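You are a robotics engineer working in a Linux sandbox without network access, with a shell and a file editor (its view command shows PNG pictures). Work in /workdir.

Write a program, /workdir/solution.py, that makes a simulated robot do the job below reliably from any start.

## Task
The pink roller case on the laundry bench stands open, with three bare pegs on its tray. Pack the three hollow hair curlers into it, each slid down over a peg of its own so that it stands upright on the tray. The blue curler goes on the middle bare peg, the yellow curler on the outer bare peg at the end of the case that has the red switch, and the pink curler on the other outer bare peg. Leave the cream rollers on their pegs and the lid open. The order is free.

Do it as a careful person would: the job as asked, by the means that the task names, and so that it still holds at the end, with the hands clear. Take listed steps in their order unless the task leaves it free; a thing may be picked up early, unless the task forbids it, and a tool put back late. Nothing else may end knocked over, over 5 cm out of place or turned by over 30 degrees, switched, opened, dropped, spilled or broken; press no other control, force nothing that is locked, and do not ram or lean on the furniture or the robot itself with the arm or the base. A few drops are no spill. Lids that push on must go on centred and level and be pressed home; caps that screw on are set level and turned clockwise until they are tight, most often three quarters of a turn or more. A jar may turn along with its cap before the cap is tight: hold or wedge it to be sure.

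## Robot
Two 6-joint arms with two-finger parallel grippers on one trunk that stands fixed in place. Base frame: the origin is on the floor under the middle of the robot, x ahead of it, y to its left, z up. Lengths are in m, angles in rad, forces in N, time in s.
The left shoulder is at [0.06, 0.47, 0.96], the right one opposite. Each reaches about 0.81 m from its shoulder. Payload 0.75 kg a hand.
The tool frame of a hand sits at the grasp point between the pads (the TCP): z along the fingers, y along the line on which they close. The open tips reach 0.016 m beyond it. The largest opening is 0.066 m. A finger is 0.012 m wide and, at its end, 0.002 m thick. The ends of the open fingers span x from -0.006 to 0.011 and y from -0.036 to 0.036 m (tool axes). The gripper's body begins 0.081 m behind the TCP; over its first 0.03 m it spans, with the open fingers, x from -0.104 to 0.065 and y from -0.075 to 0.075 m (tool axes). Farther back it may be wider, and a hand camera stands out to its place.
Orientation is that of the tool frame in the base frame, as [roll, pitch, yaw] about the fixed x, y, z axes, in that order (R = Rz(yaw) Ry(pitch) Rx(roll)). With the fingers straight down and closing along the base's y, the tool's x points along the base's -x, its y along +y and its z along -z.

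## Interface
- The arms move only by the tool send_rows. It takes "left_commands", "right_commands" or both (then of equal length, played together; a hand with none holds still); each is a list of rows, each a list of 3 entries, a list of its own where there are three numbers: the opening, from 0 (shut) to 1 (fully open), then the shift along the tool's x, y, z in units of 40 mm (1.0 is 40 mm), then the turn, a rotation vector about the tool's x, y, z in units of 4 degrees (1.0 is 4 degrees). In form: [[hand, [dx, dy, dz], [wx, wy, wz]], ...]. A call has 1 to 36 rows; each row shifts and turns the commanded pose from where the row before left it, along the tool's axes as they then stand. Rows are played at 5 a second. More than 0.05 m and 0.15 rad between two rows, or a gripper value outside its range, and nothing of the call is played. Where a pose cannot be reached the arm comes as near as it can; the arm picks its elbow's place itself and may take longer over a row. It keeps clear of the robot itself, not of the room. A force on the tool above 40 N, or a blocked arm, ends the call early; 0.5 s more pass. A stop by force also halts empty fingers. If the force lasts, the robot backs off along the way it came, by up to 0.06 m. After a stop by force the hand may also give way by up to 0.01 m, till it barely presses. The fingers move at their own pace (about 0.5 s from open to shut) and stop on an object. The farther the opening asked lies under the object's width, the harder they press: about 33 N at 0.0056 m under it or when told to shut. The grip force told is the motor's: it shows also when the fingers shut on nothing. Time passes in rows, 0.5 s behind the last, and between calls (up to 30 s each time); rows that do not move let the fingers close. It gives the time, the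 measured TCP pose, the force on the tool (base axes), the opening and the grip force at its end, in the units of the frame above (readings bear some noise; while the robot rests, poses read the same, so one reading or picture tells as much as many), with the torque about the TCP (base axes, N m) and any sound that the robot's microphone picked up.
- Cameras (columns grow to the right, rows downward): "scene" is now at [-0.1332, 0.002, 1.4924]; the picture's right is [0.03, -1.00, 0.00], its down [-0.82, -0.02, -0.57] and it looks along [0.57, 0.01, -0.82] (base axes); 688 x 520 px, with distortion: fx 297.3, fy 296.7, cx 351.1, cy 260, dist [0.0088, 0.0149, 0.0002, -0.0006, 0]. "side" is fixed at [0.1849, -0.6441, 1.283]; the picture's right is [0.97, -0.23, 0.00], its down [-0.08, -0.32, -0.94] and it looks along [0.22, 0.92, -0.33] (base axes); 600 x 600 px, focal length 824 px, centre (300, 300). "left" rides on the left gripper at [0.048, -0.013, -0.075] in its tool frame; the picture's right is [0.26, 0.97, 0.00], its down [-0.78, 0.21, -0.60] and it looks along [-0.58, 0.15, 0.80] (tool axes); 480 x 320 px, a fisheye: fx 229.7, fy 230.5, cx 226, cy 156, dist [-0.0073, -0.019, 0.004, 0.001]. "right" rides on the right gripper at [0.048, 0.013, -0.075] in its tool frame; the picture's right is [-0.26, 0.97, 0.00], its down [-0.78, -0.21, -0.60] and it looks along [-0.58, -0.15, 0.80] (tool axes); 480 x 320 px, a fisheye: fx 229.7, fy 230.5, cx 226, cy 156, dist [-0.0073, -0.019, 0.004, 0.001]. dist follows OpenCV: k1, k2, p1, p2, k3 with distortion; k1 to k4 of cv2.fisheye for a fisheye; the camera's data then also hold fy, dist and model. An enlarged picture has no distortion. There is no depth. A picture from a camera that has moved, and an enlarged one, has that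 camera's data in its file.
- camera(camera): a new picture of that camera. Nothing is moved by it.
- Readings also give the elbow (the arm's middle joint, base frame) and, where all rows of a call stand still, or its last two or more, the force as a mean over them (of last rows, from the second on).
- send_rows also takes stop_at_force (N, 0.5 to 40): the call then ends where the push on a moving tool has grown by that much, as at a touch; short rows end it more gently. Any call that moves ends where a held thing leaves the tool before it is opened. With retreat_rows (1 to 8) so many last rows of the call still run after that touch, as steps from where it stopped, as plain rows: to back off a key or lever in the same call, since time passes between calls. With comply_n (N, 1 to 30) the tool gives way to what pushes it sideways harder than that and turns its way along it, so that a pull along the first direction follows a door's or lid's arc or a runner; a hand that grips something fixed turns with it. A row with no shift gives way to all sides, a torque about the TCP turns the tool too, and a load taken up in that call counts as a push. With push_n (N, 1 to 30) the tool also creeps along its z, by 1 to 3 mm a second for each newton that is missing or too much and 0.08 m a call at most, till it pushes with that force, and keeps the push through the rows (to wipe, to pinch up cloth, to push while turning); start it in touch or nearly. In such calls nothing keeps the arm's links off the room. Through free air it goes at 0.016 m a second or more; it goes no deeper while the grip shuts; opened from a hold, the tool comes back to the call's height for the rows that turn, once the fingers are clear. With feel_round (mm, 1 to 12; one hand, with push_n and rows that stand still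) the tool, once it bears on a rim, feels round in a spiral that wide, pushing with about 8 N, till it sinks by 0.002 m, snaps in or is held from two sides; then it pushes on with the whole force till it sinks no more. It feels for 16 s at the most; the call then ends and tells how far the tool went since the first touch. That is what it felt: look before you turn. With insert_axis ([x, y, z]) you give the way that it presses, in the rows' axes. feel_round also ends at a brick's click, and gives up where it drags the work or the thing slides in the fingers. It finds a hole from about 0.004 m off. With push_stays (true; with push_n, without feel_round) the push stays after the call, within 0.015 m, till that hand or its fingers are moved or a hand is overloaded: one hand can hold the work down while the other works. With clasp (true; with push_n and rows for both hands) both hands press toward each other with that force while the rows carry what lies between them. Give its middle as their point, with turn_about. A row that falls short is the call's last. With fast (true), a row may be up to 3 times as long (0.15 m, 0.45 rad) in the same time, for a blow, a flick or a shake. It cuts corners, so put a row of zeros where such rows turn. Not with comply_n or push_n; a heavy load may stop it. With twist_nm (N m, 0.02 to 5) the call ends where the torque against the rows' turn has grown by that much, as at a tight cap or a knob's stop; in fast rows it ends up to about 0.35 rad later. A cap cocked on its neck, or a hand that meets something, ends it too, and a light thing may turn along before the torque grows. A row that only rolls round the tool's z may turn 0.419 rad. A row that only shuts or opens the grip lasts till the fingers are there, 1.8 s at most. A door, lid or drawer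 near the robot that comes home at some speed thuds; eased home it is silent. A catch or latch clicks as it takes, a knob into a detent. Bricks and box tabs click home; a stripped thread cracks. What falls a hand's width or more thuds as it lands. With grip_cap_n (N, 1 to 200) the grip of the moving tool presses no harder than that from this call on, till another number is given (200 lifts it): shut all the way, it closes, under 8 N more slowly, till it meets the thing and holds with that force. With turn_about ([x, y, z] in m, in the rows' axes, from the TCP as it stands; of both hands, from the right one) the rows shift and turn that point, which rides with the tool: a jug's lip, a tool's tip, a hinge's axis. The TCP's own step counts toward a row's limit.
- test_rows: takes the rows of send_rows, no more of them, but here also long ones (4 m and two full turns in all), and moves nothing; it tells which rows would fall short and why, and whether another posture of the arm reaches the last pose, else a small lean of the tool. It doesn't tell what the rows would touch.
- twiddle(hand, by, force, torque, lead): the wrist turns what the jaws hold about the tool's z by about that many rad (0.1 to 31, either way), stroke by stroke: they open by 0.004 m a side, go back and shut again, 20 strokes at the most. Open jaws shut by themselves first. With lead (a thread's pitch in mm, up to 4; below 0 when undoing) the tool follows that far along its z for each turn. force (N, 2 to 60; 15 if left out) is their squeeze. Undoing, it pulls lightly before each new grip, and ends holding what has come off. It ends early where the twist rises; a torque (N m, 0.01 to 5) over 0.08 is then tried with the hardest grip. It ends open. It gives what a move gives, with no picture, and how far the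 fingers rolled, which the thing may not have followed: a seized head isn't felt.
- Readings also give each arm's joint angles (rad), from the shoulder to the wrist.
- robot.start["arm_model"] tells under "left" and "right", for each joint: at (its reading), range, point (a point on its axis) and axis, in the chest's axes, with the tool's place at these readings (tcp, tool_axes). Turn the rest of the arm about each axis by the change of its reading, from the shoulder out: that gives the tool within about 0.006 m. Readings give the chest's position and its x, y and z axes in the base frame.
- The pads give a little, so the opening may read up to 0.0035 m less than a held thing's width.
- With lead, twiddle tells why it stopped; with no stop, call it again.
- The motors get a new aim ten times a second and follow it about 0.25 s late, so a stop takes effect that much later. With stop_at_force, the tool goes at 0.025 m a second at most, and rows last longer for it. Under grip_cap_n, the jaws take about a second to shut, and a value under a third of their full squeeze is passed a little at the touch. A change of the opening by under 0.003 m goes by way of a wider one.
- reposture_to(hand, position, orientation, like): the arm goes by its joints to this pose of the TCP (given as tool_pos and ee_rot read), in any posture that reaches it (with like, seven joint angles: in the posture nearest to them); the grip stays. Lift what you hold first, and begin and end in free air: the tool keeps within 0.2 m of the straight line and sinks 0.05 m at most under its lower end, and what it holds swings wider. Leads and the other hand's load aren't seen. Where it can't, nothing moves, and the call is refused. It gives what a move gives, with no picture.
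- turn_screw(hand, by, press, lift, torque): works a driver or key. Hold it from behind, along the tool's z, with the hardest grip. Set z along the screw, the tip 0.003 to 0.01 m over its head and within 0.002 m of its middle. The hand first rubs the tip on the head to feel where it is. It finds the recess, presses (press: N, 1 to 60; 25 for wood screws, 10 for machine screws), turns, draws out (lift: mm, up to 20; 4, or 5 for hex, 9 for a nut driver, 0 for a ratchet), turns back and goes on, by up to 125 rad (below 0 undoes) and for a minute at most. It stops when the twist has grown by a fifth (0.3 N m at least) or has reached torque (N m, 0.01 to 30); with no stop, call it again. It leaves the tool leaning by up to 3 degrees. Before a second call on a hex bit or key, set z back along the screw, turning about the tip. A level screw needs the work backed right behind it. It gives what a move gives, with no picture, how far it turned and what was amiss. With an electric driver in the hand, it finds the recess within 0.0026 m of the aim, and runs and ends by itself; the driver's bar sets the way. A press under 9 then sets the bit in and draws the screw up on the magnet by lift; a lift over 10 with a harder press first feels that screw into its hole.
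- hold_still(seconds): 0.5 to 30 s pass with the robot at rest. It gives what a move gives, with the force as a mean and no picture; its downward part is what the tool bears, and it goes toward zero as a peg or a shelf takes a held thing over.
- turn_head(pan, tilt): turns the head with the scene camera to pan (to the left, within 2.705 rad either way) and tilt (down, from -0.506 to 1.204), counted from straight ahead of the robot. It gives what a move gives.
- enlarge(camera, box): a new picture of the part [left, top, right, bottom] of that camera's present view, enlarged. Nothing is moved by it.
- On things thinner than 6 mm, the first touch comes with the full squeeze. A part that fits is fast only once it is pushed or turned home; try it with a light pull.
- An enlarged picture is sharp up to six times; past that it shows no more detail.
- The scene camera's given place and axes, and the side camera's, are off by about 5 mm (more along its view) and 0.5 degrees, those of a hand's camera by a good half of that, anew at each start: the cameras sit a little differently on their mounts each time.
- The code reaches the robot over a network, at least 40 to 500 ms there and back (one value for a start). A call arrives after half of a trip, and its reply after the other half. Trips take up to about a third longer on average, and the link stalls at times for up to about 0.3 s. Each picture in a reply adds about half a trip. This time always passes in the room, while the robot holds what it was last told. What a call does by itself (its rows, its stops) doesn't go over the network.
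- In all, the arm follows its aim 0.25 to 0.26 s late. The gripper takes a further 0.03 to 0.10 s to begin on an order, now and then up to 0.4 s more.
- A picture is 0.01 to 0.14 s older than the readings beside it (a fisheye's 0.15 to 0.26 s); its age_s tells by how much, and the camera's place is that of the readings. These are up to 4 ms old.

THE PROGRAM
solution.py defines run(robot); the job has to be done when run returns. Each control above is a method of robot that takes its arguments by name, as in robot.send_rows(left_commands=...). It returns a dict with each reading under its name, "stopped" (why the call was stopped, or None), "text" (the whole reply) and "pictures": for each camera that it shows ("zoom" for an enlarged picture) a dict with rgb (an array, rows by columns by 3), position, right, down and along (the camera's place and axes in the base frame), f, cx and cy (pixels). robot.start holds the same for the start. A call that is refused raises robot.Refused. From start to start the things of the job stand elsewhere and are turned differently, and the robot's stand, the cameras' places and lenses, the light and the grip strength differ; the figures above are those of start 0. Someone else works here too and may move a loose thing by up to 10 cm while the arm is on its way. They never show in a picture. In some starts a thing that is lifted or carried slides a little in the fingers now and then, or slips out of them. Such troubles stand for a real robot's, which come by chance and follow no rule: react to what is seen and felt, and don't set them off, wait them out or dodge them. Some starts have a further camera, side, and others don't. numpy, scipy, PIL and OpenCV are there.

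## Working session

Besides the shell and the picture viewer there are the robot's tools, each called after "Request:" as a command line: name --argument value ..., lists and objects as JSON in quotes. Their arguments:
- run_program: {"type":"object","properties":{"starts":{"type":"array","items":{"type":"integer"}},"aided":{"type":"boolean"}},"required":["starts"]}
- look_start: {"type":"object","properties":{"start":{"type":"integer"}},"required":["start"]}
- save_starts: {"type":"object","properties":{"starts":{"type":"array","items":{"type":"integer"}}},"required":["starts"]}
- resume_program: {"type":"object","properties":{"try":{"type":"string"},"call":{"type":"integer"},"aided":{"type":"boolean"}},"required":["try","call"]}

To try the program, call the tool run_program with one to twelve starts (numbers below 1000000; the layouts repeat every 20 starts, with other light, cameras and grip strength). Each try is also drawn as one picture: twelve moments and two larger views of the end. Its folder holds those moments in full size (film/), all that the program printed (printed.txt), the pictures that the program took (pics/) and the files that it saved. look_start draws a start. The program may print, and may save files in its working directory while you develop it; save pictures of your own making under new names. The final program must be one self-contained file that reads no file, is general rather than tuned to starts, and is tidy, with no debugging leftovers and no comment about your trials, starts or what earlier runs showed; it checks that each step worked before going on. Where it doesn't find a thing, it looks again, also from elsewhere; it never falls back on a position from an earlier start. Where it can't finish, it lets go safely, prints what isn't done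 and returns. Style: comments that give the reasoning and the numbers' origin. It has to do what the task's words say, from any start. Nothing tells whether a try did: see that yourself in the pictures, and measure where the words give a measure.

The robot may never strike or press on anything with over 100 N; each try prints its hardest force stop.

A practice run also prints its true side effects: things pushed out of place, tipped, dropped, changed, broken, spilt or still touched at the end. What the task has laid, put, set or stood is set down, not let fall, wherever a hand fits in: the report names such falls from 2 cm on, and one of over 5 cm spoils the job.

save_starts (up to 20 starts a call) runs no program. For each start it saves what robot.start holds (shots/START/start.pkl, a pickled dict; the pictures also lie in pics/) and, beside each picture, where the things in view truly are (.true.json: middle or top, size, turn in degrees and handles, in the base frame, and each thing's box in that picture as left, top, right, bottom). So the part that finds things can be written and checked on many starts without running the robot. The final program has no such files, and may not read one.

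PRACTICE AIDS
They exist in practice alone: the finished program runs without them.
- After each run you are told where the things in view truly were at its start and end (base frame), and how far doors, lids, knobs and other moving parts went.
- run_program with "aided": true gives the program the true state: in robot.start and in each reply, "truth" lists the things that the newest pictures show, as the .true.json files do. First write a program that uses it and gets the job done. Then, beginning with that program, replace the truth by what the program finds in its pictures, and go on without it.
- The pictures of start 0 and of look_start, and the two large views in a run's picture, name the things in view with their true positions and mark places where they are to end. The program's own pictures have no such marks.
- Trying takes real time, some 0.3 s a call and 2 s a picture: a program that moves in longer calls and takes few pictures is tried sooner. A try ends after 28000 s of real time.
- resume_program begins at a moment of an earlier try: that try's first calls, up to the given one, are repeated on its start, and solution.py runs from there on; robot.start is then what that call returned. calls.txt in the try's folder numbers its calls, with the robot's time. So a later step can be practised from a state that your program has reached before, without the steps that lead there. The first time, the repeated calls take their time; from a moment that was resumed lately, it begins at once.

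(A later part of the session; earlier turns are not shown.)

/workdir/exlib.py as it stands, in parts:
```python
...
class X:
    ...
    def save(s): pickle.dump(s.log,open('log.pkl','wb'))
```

Request:
run_program --starts '[200,201,202,203,204,205,206,207,208,209]'

```text
start 200: the program ran to its end; ended at 158 s after 75 calls; force stops 0; side effects: none; picture: runs/013_start200/film.png
truly, at the start (base frame, m): hair curler middle [0.357, 0.02, 0.891], turned 177.0 degrees; front left roller peg top [0.474, 0.16, 0.9], turned -90.0 degrees; hair curler middle [0.406, -0.075, 0.891], turned -163.0 degrees; front middle roller peg top [0.474, 0.09, 0.9], turned -90.0 degrees; hair curler middle [0.355, -0.025, 0.891], turned -174.0 degrees; front right roller peg top [0.474, 0.02, 0.9], turned -90.0 degrees; ultrasonic cleaning tablet middle [0.332, 0.185, 0.864], turned -180.0 degrees; ultrasonic cleaning tablet middle [0.34, 0.225, 0.864], turned -180.0 degrees; ultrasonic cleaning tablet middle [0.328, 0.27, 0.864], turned -180.0 degrees; roller set switch middle [0.414, 0.045, 0.894], turned to -0.0 degrees (shut 0.0, open 20.0); heated roller middle [0.546, 0.16, 0.929], turned -90.0 degrees; heated roller middle [0.546, 0.09, 0.929], turned -90.0 degrees; heated roller set middle [0.494, 0.09, 0.917], turned -90.0 degrees; roller set lid middle [0.618, 0.09, 1.077], turned to 115.0 degrees (shut 0.0, open 115.0); ultrasonic cleaner lid middle [0.45, 0.428, 0.97], turned to -0.0 degrees (shut 0.0, open 105.0); ultrasonic cleaner start button middle [0.51, 0.344, 0.923], slid to -0.0 (shut 0.0, open 0.003)
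truly, at the end (base frame, m): hair curler middle [0.475, 0.158, 0.931], turned -163.0 degrees; front left roller peg top [0.474, 0.16, 0.9], turned -90.0 degrees; hair curler middle [0.474, 0.09, 0.931], turned -119.0 degrees; front middle roller peg top [0.474, 0.09, 0.9], turned -90.0 degrees; hair curler middle [0.472, 0.019, 0.931], turned -163.0 degrees; front right roller peg top [0.474, 0.02, 0.9], turned -90.0 degrees; ultrasonic cleaner lid middle [0.45, 0.428, 0.97], turned to -0.0 degrees (shut 0.0, open 105.0); ultrasonic cleaner middle [0.45, 0.415, 0.912], turned 0.0 degrees; ultrasonic cleaner start button middle [0.51, 0.344, 0.923], slid to -0.0 (shut 0.0, open 0.003); ultrasonic cleaning tablet middle [0.328, 0.27, 0.864], turned -180.0 degrees; ultrasonic cleaning tablet middle [0.34, 0.225, 0.864], turned -180.0 degrees; ultrasonic cleaning tablet middle [0.332, 0.185, 0.864], turned -180.0 degrees; ultrasonic cleaner plug middle [0.41, 0.687, 1.0], turned 0.0 degrees; heated roller middle [0.546, 0.16, 0.929], turned -90.0 degrees; ultrasonic cleaner cord middle [0.418, 0.615, 0.885]; heated roller middle [0.546, 0.09, 0.929], turned -90.0 degrees
truly, parts that move: roller set switch turns from 0 (shut) to 20 (open) degrees: -0 at the start, -0 to -0 on the way, -0 at the end; roller set lid turns from 0 (shut) to 115 (open) degrees: 115 at the start, 115 to 115 on the way, 115 at the end; ultrasonic cleaner lid turns from 0 (shut) to 105 (open) degrees: -0 at the start, -0 to -0 on the way, -0 at the end; ultrasonic cleaner start button slides from 0 (shut) to 3 (open) mm: -0 at the start, -0 to -0 on the way, -0 at the end; peg drawer slides from 0 (shut) to 320 (open) mm: 0 at the start, 0 to 0 on the way, 0 at the end
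The blue curler stands on its peg.
The yellow curler stands on its peg.
The pink curler stands on its peg.

start 201: the program ran to its end; ended at 150 s after 82 calls; force stops 0; side effects: none; picture: runs/013_start201/film.png
truly, at the start (base frame, m): hair curler middle [0.356, -0.015, 0.891], turned -173.0 degrees; front left roller peg top [0.474, 0.16, 0.9], turned -90.0 degrees; hair curler middle [0.429, -0.059, 0.891], turned -8.0 degrees; front middle roller peg top [0.474, 0.09, 0.9], turned -90.0 degrees; hair curler middle [0.35, -0.06, 0.891], turned 180.0 degrees; front right roller peg top [0.474, 0.02, 0.9], turned -90.0 degrees; ultrasonic cleaning tablet middle [0.332, 0.185, 0.864], turned 180.0 degrees; roller set switch middle [0.414, 0.045, 0.894], turned to -0.0 degrees (shut 0.0, open 20.0); ultrasonic cleaning tablet middle [0.34, 0.225, 0.864], turned 180.0 degrees; ultrasonic cleaning tablet middle [0.328, 0.27, 0.864], turned 180.0 degrees; heated roller set middle [0.494, 0.09, 0.917], turned -90.0 degrees; heated roller middle [0.546, 0.02, 0.929], turned -90.0 degrees; heated roller middle [0.546, 0.09, 0.929], turned -90.0 degrees; heated roller middle [0.546, 0.16, 0.929], turned -90.0 degrees; roller set lid middle [0.618, 0.09, 1.077], turned to 115.0 degrees (shut 0.0, open 115.0); ultrasonic cleaner start button middle [0.51, 0.344, 0.923], slid to -0.0 (shut 0.0, open 0.003)
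truly, at the end (base frame, m): hair curler middle [0.474, 0.159, 0.931], turned -162.0 degrees; front left roller peg top [0.474, 0.16, 0.9], turned -90.0 degrees; hair curler middle [0.476, 0.091, 0.931], turned -38.0 degrees; front middle roller peg top [0.474, 0.09, 0.9], turned -90.0 degrees; hair curler middle [0.478, 0.021, 0.931], turned 151.0 degrees; front right roller peg top [0.474, 0.02, 0.9], turned -90.0 degrees; ultrasonic cleaner lid middle [0.45, 0.428, 0.97], turned to -0.0 degrees (shut 0.0, open 105.0); ultrasonic cleaner middle [0.45, 0.415, 0.912], turned 0.0 degrees; ultrasonic cleaner start button middle [0.51, 0.344, 0.923], slid to -0.0 (shut 0.0, open 0.003); ultrasonic cleaning tablet middle [0.328, 0.27, 0.864], turned 180.0 degrees; ultrasonic cleaning tablet middle [0.34, 0.225, 0.864], turned 180.0 degrees; ultrasonic cleaning tablet middle [0.332, 0.185, 0.864], turned 180.0 degrees; heated roller middle [0.546, 0.16, 0.929], turned -90.0 degrees; ultrasonic cleaner plug middle [0.41, 0.687, 1.0], turned 0.0 degrees; ultrasonic cleaner cord middle [0.418, 0.615, 0.885]; heated roller middle [0.546, 0.09, 0.929], turned -90.0 degrees
truly, parts that move: roller set switch turns from 0 (shut) to 20 (open) degrees: -0 at the start, -0 to -0 on the way, -0 at the end; roller set lid turns from 0 (shut) to 115 (open) degrees: 115 at the start, 115 to 115 on the way, 115 at the end; ultrasonic cleaner start button slides from 0 (shut) to 3 (open) mm: -0 at the start, -0 to -0 on the way, -0 at the end; ultrasonic cleaner lid turns from 0 (shut) to 105 (open) degrees: -0 at the start, -0 to -0 on the way, -0 at the end; peg drawer slides from 0 (shut) to 320 (open) mm: 0 at the start, 0 to 0 on the way, 0 at the end
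The blue curler stands on its peg.
The yellow curler stands on its peg.
The pink curler stands on its peg.

start 202: the program ran to its end; ended at 146 s after 84 calls; force stops 0; side effects: none; picture: runs/013_start202/film.png
truly, at the start (base frame, m): hair curler middle [0.365, 0.041, 0.891], turned -73.0 degrees; front left roller peg top [0.474, 0.16, 0.9], turned -90.0 degrees; hair curler middle [0.44, -0.07, 0.891], turned 180.0 degrees; front middle roller peg top [0.474, 0.09, 0.9], turned -90.0 degrees; hair curler middle [0.349, -0.047, 0.891], turned -134.0 degrees; front right roller peg top [0.474, 0.02, 0.9], turned -90.0 degrees; ultrasonic cleaning tablet middle [0.332, 0.185, 0.864], turned 180.0 degrees; ultrasonic cleaning tablet middle [0.34, 0.225, 0.864], turned 180.0 degrees; ultrasonic cleaning tablet middle [0.328, 0.27, 0.864], turned 180.0 degrees; roller set switch middle [0.414, 0.045, 0.894], turned to -0.0 degrees (shut 0.0, open 20.0); heated roller middle [0.546, 0.16, 0.929], turned -90.0 degrees; heated roller middle [0.546, 0.09, 0.929], turned -90.0 degrees; heated roller set middle [0.494, 0.09, 0.917], turned -90.0 degrees; ultrasonic cleaner start button middle [0.51, 0.344, 0.923], slid to -0.0 (shut 0.0, open 0.003); ultrasonic cleaner lid middle [0.45, 0.428, 0.97], turned to -0.0 degrees (shut 0.0, open 105.0); roller set lid middle [0.618, 0.09, 1.077], turned to 115.0 degrees (shut 0.0, open 115.0)
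truly, at the end (base frame, m): hair curler middle [0.474, 0.157, 0.931], turned -97.0 degrees; front left roller peg top [0.474, 0.16, 0.9], turned -90.0 degrees; hair curler middle [0.475, 0.09, 0.931], turned 168.0 degrees; front middle roller peg top [0.474, 0.09, 0.9], turned -90.0 degrees; hair curler middle [0.475, 0.018, 0.931], turned -128.0 degrees; front right roller peg top [0.474, 0.02, 0.9], turned -90.0 degrees; ultrasonic cleaner lid middle [0.45, 0.428, 0.97], turned to -0.0 degrees (shut 0.0, open 105.0); ultrasonic cleaner middle [0.45, 0.415, 0.912], turned 0.0 degrees; ultrasonic cleaner start button middle [0.51, 0.344, 0.923], slid to -0.0 (shut 0.0, open 0.003); ultrasonic cleaning tablet middle [0.328, 0.27, 0.864], turned 180.0 degrees; ultrasonic cleaning tablet middle [0.34, 0.225, 0.864], turned 180.0 degrees; ultrasonic cleaning tablet middle [0.332, 0.185, 0.864], turned 180.0 degrees; heated roller middle [0.546, 0.16, 0.929], turned -90.0 degrees; ultrasonic cleaner plug middle [0.41, 0.687, 1.0], turned 0.0 degrees; ultrasonic cleaner cord middle [0.418, 0.615, 0.885]; heated roller middle [0.546, 0.09, 0.929], turned -90.0 degrees
truly, parts that move: roller set switch turns from 0 (shut) to 20 (open) degrees: -0 at the start, -0 to -0 on the way, -0 at the end; ultrasonic cleaner start button slides from 0 (shut) to 3 (open) mm: -0 at the start, -0 to -0 on the way, -0 at the end; ultrasonic cleaner lid turns from 0 (shut) to 105 (open) degrees: -0 at the start, -0 to -0 on the way, -0 at the end; roller set lid turns from 0 (shut) to 115 (open) degrees: 115 at the start, 115 to 115 on the way, 115 at the end
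The blue curler stands on its peg.
The yellow curler stands on its peg.
The pink curler stands on its peg.

start 203: the program ran to its end; ended at 153 s after 83 calls; force stops 0; side effects: none; picture: runs/013_start203/film.png
truly, at the start (base frame, m): hair curler middle [0.355, 0.059, 0.891], turned -154.0 degrees; front left roller peg top [0.474, 0.16, 0.9], turned -90.0 degrees; hair curler middle [0.45, -0.062, 0.891], turned 19.0 degrees; front middle roller peg top [0.474, 0.09, 0.9], turned -90.0 degrees; hair curler middle [0.391, -0.078, 0.891], turned -169.0 degrees; front right roller peg top [0.474, 0.02, 0.9], turned -90.0 degrees; ultrasonic cleaning tablet middle [0.332, 0.185, 0.864], turned 180.0 degrees; roller set switch middle [0.414, 0.045, 0.894], turned to -0.0 degrees (shut 0.0, open 20.0); ultrasonic cleaning tablet middle [0.34, 0.225, 0.864], turned 180.0 degrees; ultrasonic cleaning tablet middle [0.328, 0.27, 0.864], turned 180.0 degrees; heated roller set middle [0.494, 0.09, 0.917], turned -90.0 degrees; heated roller middle [0.546, 0.02, 0.929], turned -90.0 degrees; heated roller middle [0.546, 0.09, 0.929], turned -90.0 degrees; heated roller middle [0.546, 0.16, 0.929], turned -90.0 degrees; roller set lid middle [0.618, 0.09, 1.077], turned to 115.0 degrees (shut 0.0, open 115.0); ultrasonic cleaner start button middle [0.51, 0.344, 0.923], slid to -0.0 (shut 0.0, open 0.003)
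truly, at the end (base frame, m): hair curler middle [0.473, 0.157, 0.931], turned -161.0 degrees; front left roller peg top [0.474, 0.16, 0.9], turned -90.0 degrees; hair curler middle [0.475, 0.092, 0.931], turned -71.0 degrees; front middle roller peg top [0.474, 0.09, 0.9], turned -90.0 degrees; hair curler middle [0.476, 0.02, 0.931], turned -169.0 degrees; front right roller peg top [0.474, 0.02, 0.9], turned -90.0 degrees; ultrasonic cleaner lid middle [0.45, 0.428, 0.97], turned to -0.0 degrees (shut 0.0, open 105.0); ultrasonic cleaner middle [0.45, 0.415, 0.912], turned 0.0 degrees; ultrasonic cleaner start button middle [0.51, 0.344, 0.923], slid to -0.0 (shut 0.0, open 0.003); ultrasonic cleaning tablet middle [0.328, 0.27, 0.864], turned 180.0 degrees; ultrasonic cleaning tablet middle [0.34, 0.225, 0.864], turned 180.0 degrees; ultrasonic cleaning tablet middle [0.332, 0.185, 0.864], turned 180.0 degrees; ultrasonic cleaner plug middle [0.41, 0.687, 1.0], turned 0.0 degrees; heated roller middle [0.546, 0.16, 0.929], turned -90.0 degrees; ultrasonic cleaner cord middle [0.418, 0.615, 0.885]; heated roller middle [0.546, 0.09, 0.929], turned -90.0 degrees
truly, parts that move: roller set switch turns from 0 (shut) to 20 (open) degrees: -0 at the start, -0 to -0 on the way, -0 at the end; roller set lid turns from 0 (shut) to 115 (open) degrees: 115 at the start, 115 to 115 on the way, 115 at the end; ultrasonic cleaner start button slides from 0 (shut) to 3 (open) mm: -0 at the start, -0 to -0 on the way, -0 at the end; ultrasonic cleaner lid turns from 0 (shut) to 105 (open) degrees: -0 at the start, -0 to -0 on the way, -0 at the end; peg drawer slides from 0 (shut) to 320 (open) mm: 0 at the start, 0 to 0 on the way, 0 at the end
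The blue curler stands on its peg.
The yellow curler stands on its peg.
The pink curler stands on its peg.

start 204: the program ran to its end; ended at 170 s after 80 calls; force stops 0; side effects: none; picture: runs/013_start204/film.png
truly, at the start (base frame, m): hair curler middle [0.35, 0.047, 0.891], turned -126.0 degrees; front left roller peg top [0.474, 0.16, 0.9], turned -90.0 degrees; hair curler middle [0.417, -0.066, 0.891], turned -144.0 degrees; front middle roller peg top [0.474, 0.09, 0.9], turned -90.0 degrees; hair curler middle [0.34, -0.059, 0.891], turned -77.0 degrees; front right roller peg top [0.474, 0.02, 0.9], turned -90.0 degrees; ultrasonic cleaning tablet middle [0.332, 0.185, 0.864], turned 180.0 degrees; ultrasonic cleaning tablet middle [0.34, 0.225, 0.864], turned 180.0 degrees; ultrasonic cleaning tablet middle [0.328, 0.27, 0.864], turned 180.0 degrees; roller set switch middle [0.414, 0.045, 0.894], turned to -0.0 degrees (shut 0.0, open 20.0); heated roller middle [0.546, 0.16, 0.929], turned -90.0 degrees; heated roller middle [0.546, 0.09, 0.929], turned -90.0 degrees; heated roller set middle [0.494, 0.09, 0.917], turned -90.0 degrees; ultrasonic cleaner lid middle [0.45, 0.428, 0.97], turned to -0.0 degrees (shut 0.0, open 105.0); ultrasonic cleaner start button middle [0.51, 0.344, 0.923], slid to -0.0 (shut 0.0, open 0.003); roller set lid middle [0.618, 0.09, 1.077], turned to 115.0 degrees (shut 0.0, open 115.0)
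truly, at the end (base frame, m): hair curler middle [0.476, 0.158, 0.931], turned -135.0 degrees; front left roller peg top [0.474, 0.16, 0.9], turned -90.0 degrees; hair curler middle [0.474, 0.09, 0.931], turned -99.0 degrees; front middle roller peg top [0.474, 0.09, 0.9], turned -90.0 degrees; hair curler middle [0.475, 0.02, 0.931], turned -70.0 degrees; front right roller peg top [0.474, 0.02, 0.9], turned -90.0 degrees; ultrasonic cleaner lid middle [0.45, 0.428, 0.97], turned to -0.0 degrees (shut 0.0, open 105.0); ultrasonic cleaner middle [0.45, 0.415, 0.912], turned 0.0 degrees; ultrasonic cleaner start button middle [0.51, 0.344, 0.923], slid to -0.0 (shut 0.0, open 0.003); ultrasonic cleaning tablet middle [0.328, 0.27, 0.864], turned 180.0 degrees; ultrasonic cleaning tablet middle [0.34, 0.225, 0.864], turned 180.0 degrees; ultrasonic cleaning tablet middle [0.332, 0.185, 0.864], turned 180.0 degrees; heated roller middle [0.546, 0.16, 0.929], turned -90.0 degrees; ultrasonic cleaner plug middle [0.41, 0.687, 1.0], turned 0.0 degrees; ultrasonic cleaner cord middle [0.418, 0.615, 0.885]; heated roller middle [0.546, 0.09, 0.929], turned -90.0 degrees
truly, parts that move: roller set switch turns from 0 (shut) to 20 (open) degrees: -0 at the start, -0 to -0 on the way, -0 at the end; ultrasonic cleaner lid turns from 0 (shut) to 105 (open) degrees: -0 at the start, -0 to -0 on the way, -0 at the end; ultrasonic cleaner start button slides from 0 (shut) to 3 (open) mm: -0 at the start, -0 to -0 on the way, -0 at the end; roller set lid turns from 0 (shut) to 115 (open) degrees: 115 at the start, 115 to 115 on the way, 115 at the end; peg drawer slides from 0 (shut) to 320 (open) mm: 0 at the start, 0 to 0 on the way, 0 at the end
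The blue curler stands on its peg.
The yellow curler stands on its peg.
The pink curler stands on its peg.

start 205: the program ran to its end; ended at 154 s after 77 calls; force stops 0; side effects: none; picture: runs/013_start205/film.png
truly, at the start (base frame, m): hair curler middle [0.352, 0.099, 0.891], turned -107.0 degrees; front left roller peg top [0.474, 0.21, 0.9], turned -90.0 degrees; hair curler middle [0.457, -0.015, 0.891], turned -163.0 degrees; front middle roller peg top [0.474, 0.14, 0.9], turned -90.0 degrees; hair curler middle [0.372, -0.02, 0.891], turned 174.0 degrees; front right roller peg top [0.474, 0.07, 0.9], turned -90.0 degrees; ultrasonic cleaning tablet middle [0.332, 0.235, 0.864], turned 180.0 degrees; roller set switch middle [0.414, 0.095, 0.894], turned to -0.0 degrees (shut 0.0, open 20.0); ultrasonic cleaning tablet middle [0.34, 0.275, 0.864], turned 180.0 degrees; ultrasonic cleaning tablet middle [0.328, 0.32, 0.864], turned 180.0 degrees; heated roller middle [0.546, 0.07, 0.929], turned -90.0 degrees; heated roller middle [0.546, 0.21, 0.929], turned -90.0 degrees; heated roller middle [0.546, 0.14, 0.929], turned -90.0 degrees; heated roller set middle [0.494, 0.14, 0.917], turned -90.0 degrees; roller set lid middle [0.618, 0.14, 1.077], turned to 115.0 degrees (shut 0.0, open 115.0); ultrasonic cleaner start button middle [0.51, 0.394, 0.923], slid to -0.0 (shut 0.0, open 0.003)
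truly, at the end (base frame, m): hair curler middle [0.475, 0.209, 0.931], turned -94.0 degrees; front left roller peg top [0.474, 0.21, 0.9], turned -90.0 degrees; hair curler middle [0.473, 0.139, 0.931], turned -132.0 degrees; front middle roller peg top [0.474, 0.14, 0.9], turned -90.0 degrees; hair curler middle [0.476, 0.071, 0.931], turned -123.0 degrees; front right roller peg top [0.474, 0.07, 0.9], turned -90.0 degrees; ultrasonic cleaner lid middle [0.45, 0.478, 0.97], turned to -0.0 degrees (shut 0.0, open 105.0); ultrasonic cleaning tablet middle [0.328, 0.32, 0.864], turned 180.0 degrees; ultrasonic cleaner start button middle [0.51, 0.394, 0.923], slid to -0.0 (shut 0.0, open 0.003); ultrasonic cleaning tablet middle [0.34, 0.275, 0.864], turned 180.0 degrees; ultrasonic cleaner middle [0.45, 0.465, 0.912], turned 0.0 degrees; ultrasonic cleaning tablet middle [0.332, 0.235, 0.864], turned 180.0 degrees; heated roller middle [0.546, 0.21, 0.929], turned -90.0 degrees; roller set switch middle [0.414, 0.095, 0.894], turned to -0.0 degrees (shut 0.0, open 20.0); heated roller middle [0.546, 0.14, 0.929], turned -90.0 degrees; roller set lid middle [0.618, 0.14, 1.077], turned to 115.0 degrees (shut 0.0, open 115.0)
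truly, parts that move: roller set switch turns from 0 (shut) to 20 (open) degrees: -0 at the start, -0 to -0 on the way, -0 at the end; roller set lid turns from 0 (shut) to 115 (open) degrees: 115 at the start, 115 to 115 on the way, 115 at the end; ultrasonic cleaner start button slides from 0 (shut) to 3 (open) mm: -0 at the start, -0 to -0 on the way, -0 at the end; ultrasonic cleaner lid turns from 0 (shut) to 105 (open) degrees: -0 at the start, -0 to -0 on the way, -0 at the end; peg drawer slides from 0 (shut) to 320 (open) mm: 0 at the start, 0 to 0 on the way, 0 at the end
The blue curler stands on its peg.
The yellow curler stands on its peg.
The pink curler stands on its peg.

start 206: the program ran to its end; ended at 147 s after 77 calls; force stops 0; side effects: none; picture: runs/013_start206/film.png
truly, at the start (base frame, m): hair curler middle [0.352, 0.057, 0.891], turned 87.0 degrees; front left roller peg top [0.474, 0.16, 0.9], turned -90.0 degrees; hair curler middle [0.409, -0.067, 0.891], turned 9.0 degrees; front middle roller peg top [0.474, 0.09, 0.9], turned -90.0 degrees; hair curler middle [0.358, -0.055, 0.891], turned 171.0 degrees; front right roller peg top [0.474, 0.02, 0.9], turned -90.0 degrees; ultrasonic cleaning tablet middle [0.332, 0.185, 0.864], turned -180.0 degrees; roller set switch middle [0.414, 0.045, 0.894], turned to -0.0 degrees (shut 0.0, open 20.0); ultrasonic cleaning tablet middle [0.34, 0.225, 0.864], turned -180.0 degrees; ultrasonic cleaning tablet middle [0.328, 0.27, 0.864], turned -180.0 degrees; heated roller middle [0.546, 0.16, 0.929], turned -90.0 degrees; heated roller middle [0.546, 0.09, 0.929], turned -90.0 degrees; roller set lid middle [0.618, 0.09, 1.077], turned to 115.0 degrees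 (shut 0.0, open 115.0); heated roller set middle [0.494, 0.09, 0.917], turned -90.0 degrees; heated roller middle [0.546, 0.02, 0.929], turned -90.0 degrees; ultrasonic cleaner lid middle [0.45, 0.428, 0.97], turned to -0.0 degrees (shut 0.0, open 105.0)
truly, at the end (base frame, m): hair curler middle [0.475, 0.159, 0.931], turned 77.0 degrees; front left roller peg top [0.474, 0.16, 0.9], turned -90.0 degrees; hair curler middle [0.474, 0.091, 0.931], turned 11.0 degrees; front middle roller peg top [0.474, 0.09, 0.9], turned -90.0 degrees; hair curler middle [0.474, 0.019, 0.931], turned 171.0 degrees; front right roller peg top [0.474, 0.02, 0.9], turned -90.0 degrees; ultrasonic cleaner lid middle [0.45, 0.428, 0.97], turned to -0.0 degrees (shut 0.0, open 105.0); ultrasonic cleaner middle [0.45, 0.415, 0.912], turned 0.0 degrees; ultrasonic cleaner start button middle [0.51, 0.344, 0.923], slid to -0.0 (shut 0.0, open 0.003); ultrasonic cleaning tablet middle [0.328, 0.27, 0.864], turned -180.0 degrees; ultrasonic cleaning tablet middle [0.34, 0.225, 0.864], turned -180.0 degrees; ultrasonic cleaning tablet middle [0.332, 0.185, 0.864], turned -180.0 degrees; ultrasonic cleaner plug middle [0.41, 0.687, 1.0], turned 0.0 degrees; heated roller middle [0.546, 0.16, 0.929], turned -90.0 degrees; ultrasonic cleaner cord middle [0.418, 0.615, 0.885]; heated roller middle [0.546, 0.09, 0.929], turned -90.0 degrees
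truly, parts that move: roller set switch turns from 0 (shut) to 20 (open) degrees: -0 at the start, -0 to -0 on the way, -0 at the end; roller set lid turns from 0 (shut) to 115 (open) degrees: 115 at the start, 115 to 115 on the way, 115 at the end; ultrasonic cleaner lid turns from 0 (shut) to 105 (open) degrees: -0 at the start, -0 to -0 on the way, -0 at the end; ultrasonic cleaner start button slides from 0 (shut) to 3 (open) mm: -0 at the start, -0 to -0 on the way, -0 at the end; peg drawer slides from 0 (shut) to 320 (open) mm: 0 at the start, 0 to 0 on the way, 0 at the end
The blue curler stands on its peg.
The yellow curler stands on its peg.
The pink curler stands on its peg.

start 207: the program ran to its end; ended at 160 s after 79 calls; force stops 0; side effects: none; picture: runs/013_start207/film.png
truly, at the start (base frame, m): hair curler middle [0.346, -0.001, 0.891], turned 29.0 degrees; front left roller peg top [0.474, 0.11, 0.9], turned -90.0 degrees; hair curler middle [0.451, -0.114, 0.891], turned -25.0 degrees; front middle roller peg top [0.474, 0.04, 0.9], turned -90.0 degrees; hair curler middle [0.365, -0.084, 0.891], turned 161.0 degrees; front right roller peg top [0.474, -0.03, 0.9], turned -90.0 degrees; ultrasonic cleaning tablet middle [0.332, 0.135, 0.864], turned 180.0 degrees; ultrasonic cleaning tablet middle [0.34, 0.175, 0.864], turned 180.0 degrees; roller set switch middle [0.414, -0.005, 0.894], turned to -0.0 degrees (shut 0.0, open 20.0); ultrasonic cleaning tablet middle [0.328, 0.22, 0.864], turned 180.0 degrees; heated roller set middle [0.494, 0.04, 0.917], turned -90.0 degrees; heated roller middle [0.546, 0.11, 0.929], turned -90.0 degrees; heated roller middle [0.546, 0.04, 0.929], turned -90.0 degrees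; heated roller middle [0.546, -0.03, 0.929], turned -90.0 degrees; roller set lid middle [0.618, 0.04, 1.077], turned to 115.0 degrees (shut 0.0, open 115.0); ultrasonic cleaner start button middle [0.51, 0.294, 0.923], slid to -0.0 (shut 0.0, open 0.003)
truly, at the end (base frame, m): hair curler middle [0.473, 0.107, 0.931], turned 20.0 degrees; front left roller peg top [0.474, 0.11, 0.9], turned -90.0 degrees; hair curler middle [0.477, 0.044, 0.931], turned -76.0 degrees; front middle roller peg top [0.474, 0.04, 0.9], turned -90.0 degrees; hair curler middle [0.476, -0.031, 0.931], turned 163.0 degrees; front right roller peg top [0.474, -0.03, 0.9], turned -90.0 degrees; ultrasonic cleaner lid middle [0.45, 0.378, 0.97], turned to -0.0 degrees (shut 0.0, open 105.0); ultrasonic cleaner middle [0.45, 0.365, 0.912], turned 0.0 degrees; ultrasonic cleaner start button middle [0.51, 0.294, 0.923], slid to -0.0 (shut 0.0, open 0.003); ultrasonic cleaning tablet middle [0.328, 0.22, 0.864], turned 180.0 degrees; ultrasonic cleaner plug middle [0.41, 0.637, 1.0], turned 0.0 degrees; ultrasonic cleaning tablet middle [0.34, 0.175, 0.864], turned 180.0 degrees; ultrasonic cleaner cord middle [0.418, 0.565, 0.885]; ultrasonic cleaning tablet middle [0.332, 0.135, 0.864], turned 180.0 degrees; heated roller middle [0.546, 0.11, 0.929], turned -90.0 degrees; lens cloth middle [0.587, 0.581, 0.863], its own corners [[0.647, 0.624, 0.864], [0.548, 0.637, 0.864], [0.528, 0.54, 0.864], [0.627, 0.527, 0.863]], 100% lying open
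truly, parts that move: roller set switch turns from 0 (shut) to 20 (open) degrees: -0 at the start, -0 to -0 on the way, -0 at the end; roller set lid turns from 0 (shut) to 115 (open) degrees: 115 at the start, 115 to 115 on the way, 115 at the end; ultrasonic cleaner start button slides from 0 (shut) to 3 (open) mm: -0 at the start, -0 to -0 on the way, -0 at the end; ultrasonic cleaner lid turns from 0 (shut) to 105 (open) degrees: -0 at the start, -0 to -0 on the way, -0 at the end; peg drawer slides from 0 (shut) to 320 (open) mm: 0 at the start, 0 to 0 on the way, 0 at the end
The blue curler stands on its peg.
The yellow curler stands on its peg.
The pink curler stands on its peg.

start 208: the program ran to its end; ended at 154 s after 87 calls; force stops 0; side effects: none; picture: runs/013_start208/film.png
truly, at the start (base frame, m): hair curler middle [0.345, 0.115, 0.891], turned 172.0 degrees; front left roller peg top [0.474, 0.21, 0.9], turned -90.0 degrees; hair curler middle [0.458, -0.029, 0.891], turned 166.0 degrees; front middle roller peg top [0.474, 0.14, 0.9], turned -90.0 degrees; hair curler middle [0.346, 0.031, 0.891], turned 70.0 degrees; front right roller peg top [0.474, 0.07, 0.9], turned -90.0 degrees; ultrasonic cleaning tablet middle [0.332, 0.235, 0.864], turned 180.0 degrees; ultrasonic cleaning tablet middle [0.34, 0.275, 0.864], turned 180.0 degrees; ultrasonic cleaning tablet middle [0.328, 0.32, 0.864], turned 180.0 degrees; roller set switch middle [0.414, 0.095, 0.894], turned to -0.0 degrees (shut 0.0, open 20.0); heated roller middle [0.546, 0.21, 0.929], turned -90.0 degrees; heated roller middle [0.546, 0.14, 0.929], turned -90.0 degrees; ultrasonic cleaner start button middle [0.51, 0.394, 0.923], slid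 to -0.0 (shut 0.0, open 0.003); heated roller set middle [0.494, 0.14, 0.917], turned -90.0 degrees; ultrasonic cleaner lid middle [0.45, 0.478, 0.97], turned to -0.0 degrees (shut 0.0, open 105.0); roller set lid middle [0.618, 0.14, 1.077], turned to 115.0 degrees (shut 0.0, open 115.0)
truly, at the end (base frame, m): hair curler middle [0.474, 0.21, 0.931], turned -148.0 degrees; front left roller peg top [0.474, 0.21, 0.9], turned -90.0 degrees; hair curler middle [0.475, 0.139, 0.931], turned -163.0 degrees; front middle roller peg top [0.474, 0.14, 0.9], turned -90.0 degrees; hair curler middle [0.474, 0.069, 0.931], turned 116.0 degrees; front right roller peg top [0.474, 0.07, 0.9], turned -90.0 degrees; ultrasonic cleaner lid middle [0.45, 0.478, 0.97], turned to -0.0 degrees (shut 0.0, open 105.0); ultrasonic cleaning tablet middle [0.328, 0.32, 0.864], turned 180.0 degrees; ultrasonic cleaner start button middle [0.51, 0.394, 0.923], slid to -0.0 (shut 0.0, open 0.003); ultrasonic cleaning tablet middle [0.34, 0.275, 0.864], turned 180.0 degrees; ultrasonic cleaner middle [0.45, 0.465, 0.912], turned 0.0 degrees; ultrasonic cleaning tablet middle [0.332, 0.235, 0.864], turned 180.0 degrees; heated roller middle [0.546, 0.21, 0.929], turned -90.0 degrees; roller set switch middle [0.414, 0.095, 0.894], turned to -0.0 degrees (shut 0.0, open 20.0); heated roller middle [0.546, 0.14, 0.929], turned -90.0 degrees; roller set lid middle [0.618, 0.14, 1.077], turned to 115.0 degrees (shut 0.0, open 115.0)
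truly, parts that move: roller set switch turns from 0 (shut) to 20 (open) degrees: -0 at the start, -0 to -0 on the way, -0 at the end; ultrasonic cleaner start button slides from 0 (shut) to 3 (open) mm: -0 at the start, -0 to -0 on the way, -0 at the end; ultrasonic cleaner lid turns from 0 (shut) to 105 (open) degrees: -0 at the start, -0 to -0 on the way, -0 at the end; roller set lid turns from 0 (shut) to 115 (open) degrees: 115 at the start, 115 to 115 on the way, 115 at the end; peg drawer slides from 0 (shut) to 320 (open) mm: 0 at the start, 0 to 0 on the way, 0 at the end
The blue curler stands on its peg.
The yellow curler stands on its peg.
The pink curler stands on its peg.

start 209: the program ran to its end; ended at 159 s after 85 calls; force stops 0; side effects: none; picture: runs/013_start209/film.png
truly, at the start (base frame, m): hair curler middle [0.414, 0.017, 0.891], turned 84.0 degrees; front left roller peg top [0.524, 0.16, 0.9], turned -90.0 degrees; hair curler middle [0.478, -0.076, 0.891], turned -102.0 degrees; front middle roller peg top [0.524, 0.09, 0.9], turned -90.0 degrees; hair curler middle [0.411, -0.049, 0.891], turned -115.0 degrees; front right roller peg top [0.524, 0.02, 0.9], turned -90.0 degrees; ultrasonic cleaning tablet middle [0.382, 0.185, 0.864], turned -180.0 degrees; ultrasonic cleaning tablet middle [0.39, 0.225, 0.864], turned -180.0 degrees; roller set switch middle [0.464, 0.045, 0.894], turned to -0.0 degrees (shut 0.0, open 20.0); ultrasonic cleaning tablet middle [0.378, 0.27, 0.864], turned -180.0 degrees; heated roller set middle [0.544, 0.09, 0.917], turned -90.0 degrees; heated roller middle [0.596, 0.02, 0.929], turned -90.0 degrees; heated roller middle [0.596, 0.09, 0.929], turned -90.0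 degrees; heated roller middle [0.596, 0.16, 0.929], turned -90.0 degrees; ultrasonic cleaner start button middle [0.56, 0.344, 0.923], slid to -0.0 (shut 0.0, open 0.003); ultrasonic cleaner lid middle [0.5, 0.428, 0.97], turned to -0.0 degrees (shut 0.0, open 105.0)
truly, at the end (base frame, m): hair curler middle [0.525, 0.158, 0.931], turned 81.0 degrees; front left roller peg top [0.524, 0.16, 0.9], turned -90.0 degrees; hair curler middle [0.525, 0.09, 0.931], turned -66.0 degrees; front middle roller peg top [0.524, 0.09, 0.9], turned -90.0 degrees; hair curler middle [0.526, 0.021, 0.931], turned -114.0 degrees; front right roller peg top [0.524, 0.02, 0.9], turned -90.0 degrees; ultrasonic cleaner lid middle [0.5, 0.428, 0.97], turned to -0.0 degrees (shut 0.0, open 105.0); ultrasonic cleaning tablet middle [0.378, 0.27, 0.864], turned -180.0 degrees; ultrasonic cleaner middle [0.5, 0.415, 0.912], turned 0.0 degrees; ultrasonic cleaning tablet middle [0.39, 0.225, 0.864], turned -180.0 degrees; ultrasonic cleaner start button middle [0.56, 0.344, 0.923], slid to -0.0 (shut 0.0, open 0.003); ultrasonic cleaning tablet middle [0.382, 0.185, 0.864], turned -180.0 degrees; ultrasonic cleaner plug middle [0.46, 0.687, 1.0], turned 0.0 degrees; ultrasonic cleaner cord middle [0.468, 0.615, 0.885]; heated roller middle [0.596, 0.16, 0.929], turned -90.0 degrees; roller set switch middle [0.464, 0.045, 0.894], turned to -0.0 degrees (shut 0.0, open 20.0)
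truly, parts that move: roller set switch turns from 0 (shut) to 20 (open) degrees: -0 at the start, -0 to -0 on the way, -0 at the end; ultrasonic cleaner start button slides from 0 (shut) to 3 (open) mm: -0 at the start, -0 to -0 on the way, -0 at the end; ultrasonic cleaner lid turns from 0 (shut) to 105 (open) degrees: -0 at the start, -0 to -0 on the way, -0 at the end; roller set lid turns from 0 (shut) to 115 (open) degrees: 115 at the start, 115 to 115 on the way, 115 at the end; peg drawer slides from 0 (shut) to 320 (open) mm: 0 at the start, 0 to 0 on the way, 0 at the end
The blue curler stands on its peg.
The yellow curler stands on its peg.
The pink curler stands on its peg.
```

```bash
cd /workdir && cat > finals.py <<'EOF'
import sys, glob, os
from PIL import Image, ImageDraw
dirs = sorted(d for p in sys.argv[2:] for d in glob.glob(f'runs/{p}_start*'))
W, H, C = 400, 300, 4
sheet = Image.new('RGB', (W * C, H * ((len(dirs) + C - 1) // C)))
for i, d in enumerate(dirs):
    f = sorted(glob.glob(d + '/pics/*zoom*.png'))[-1]
    im = Image.open(f).convert('RGB'); im.thumbnail((W, H))
    ImageDraw.Draw(im).text((4, 4), os.path.basename(d) + ' ' + os.path.basename(f), fill=(255, 255, 0))
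    sheet.paste(im, (W * (i % C), H * (i // C)))
sheet.save(sys.argv[1])
EOF
ls runs/013_start200/pics | tail -4; python3 finals.py v/f13.png 013
```

```text
090_left.json
090_left.png
096_zoom.json
096_zoom.png
```

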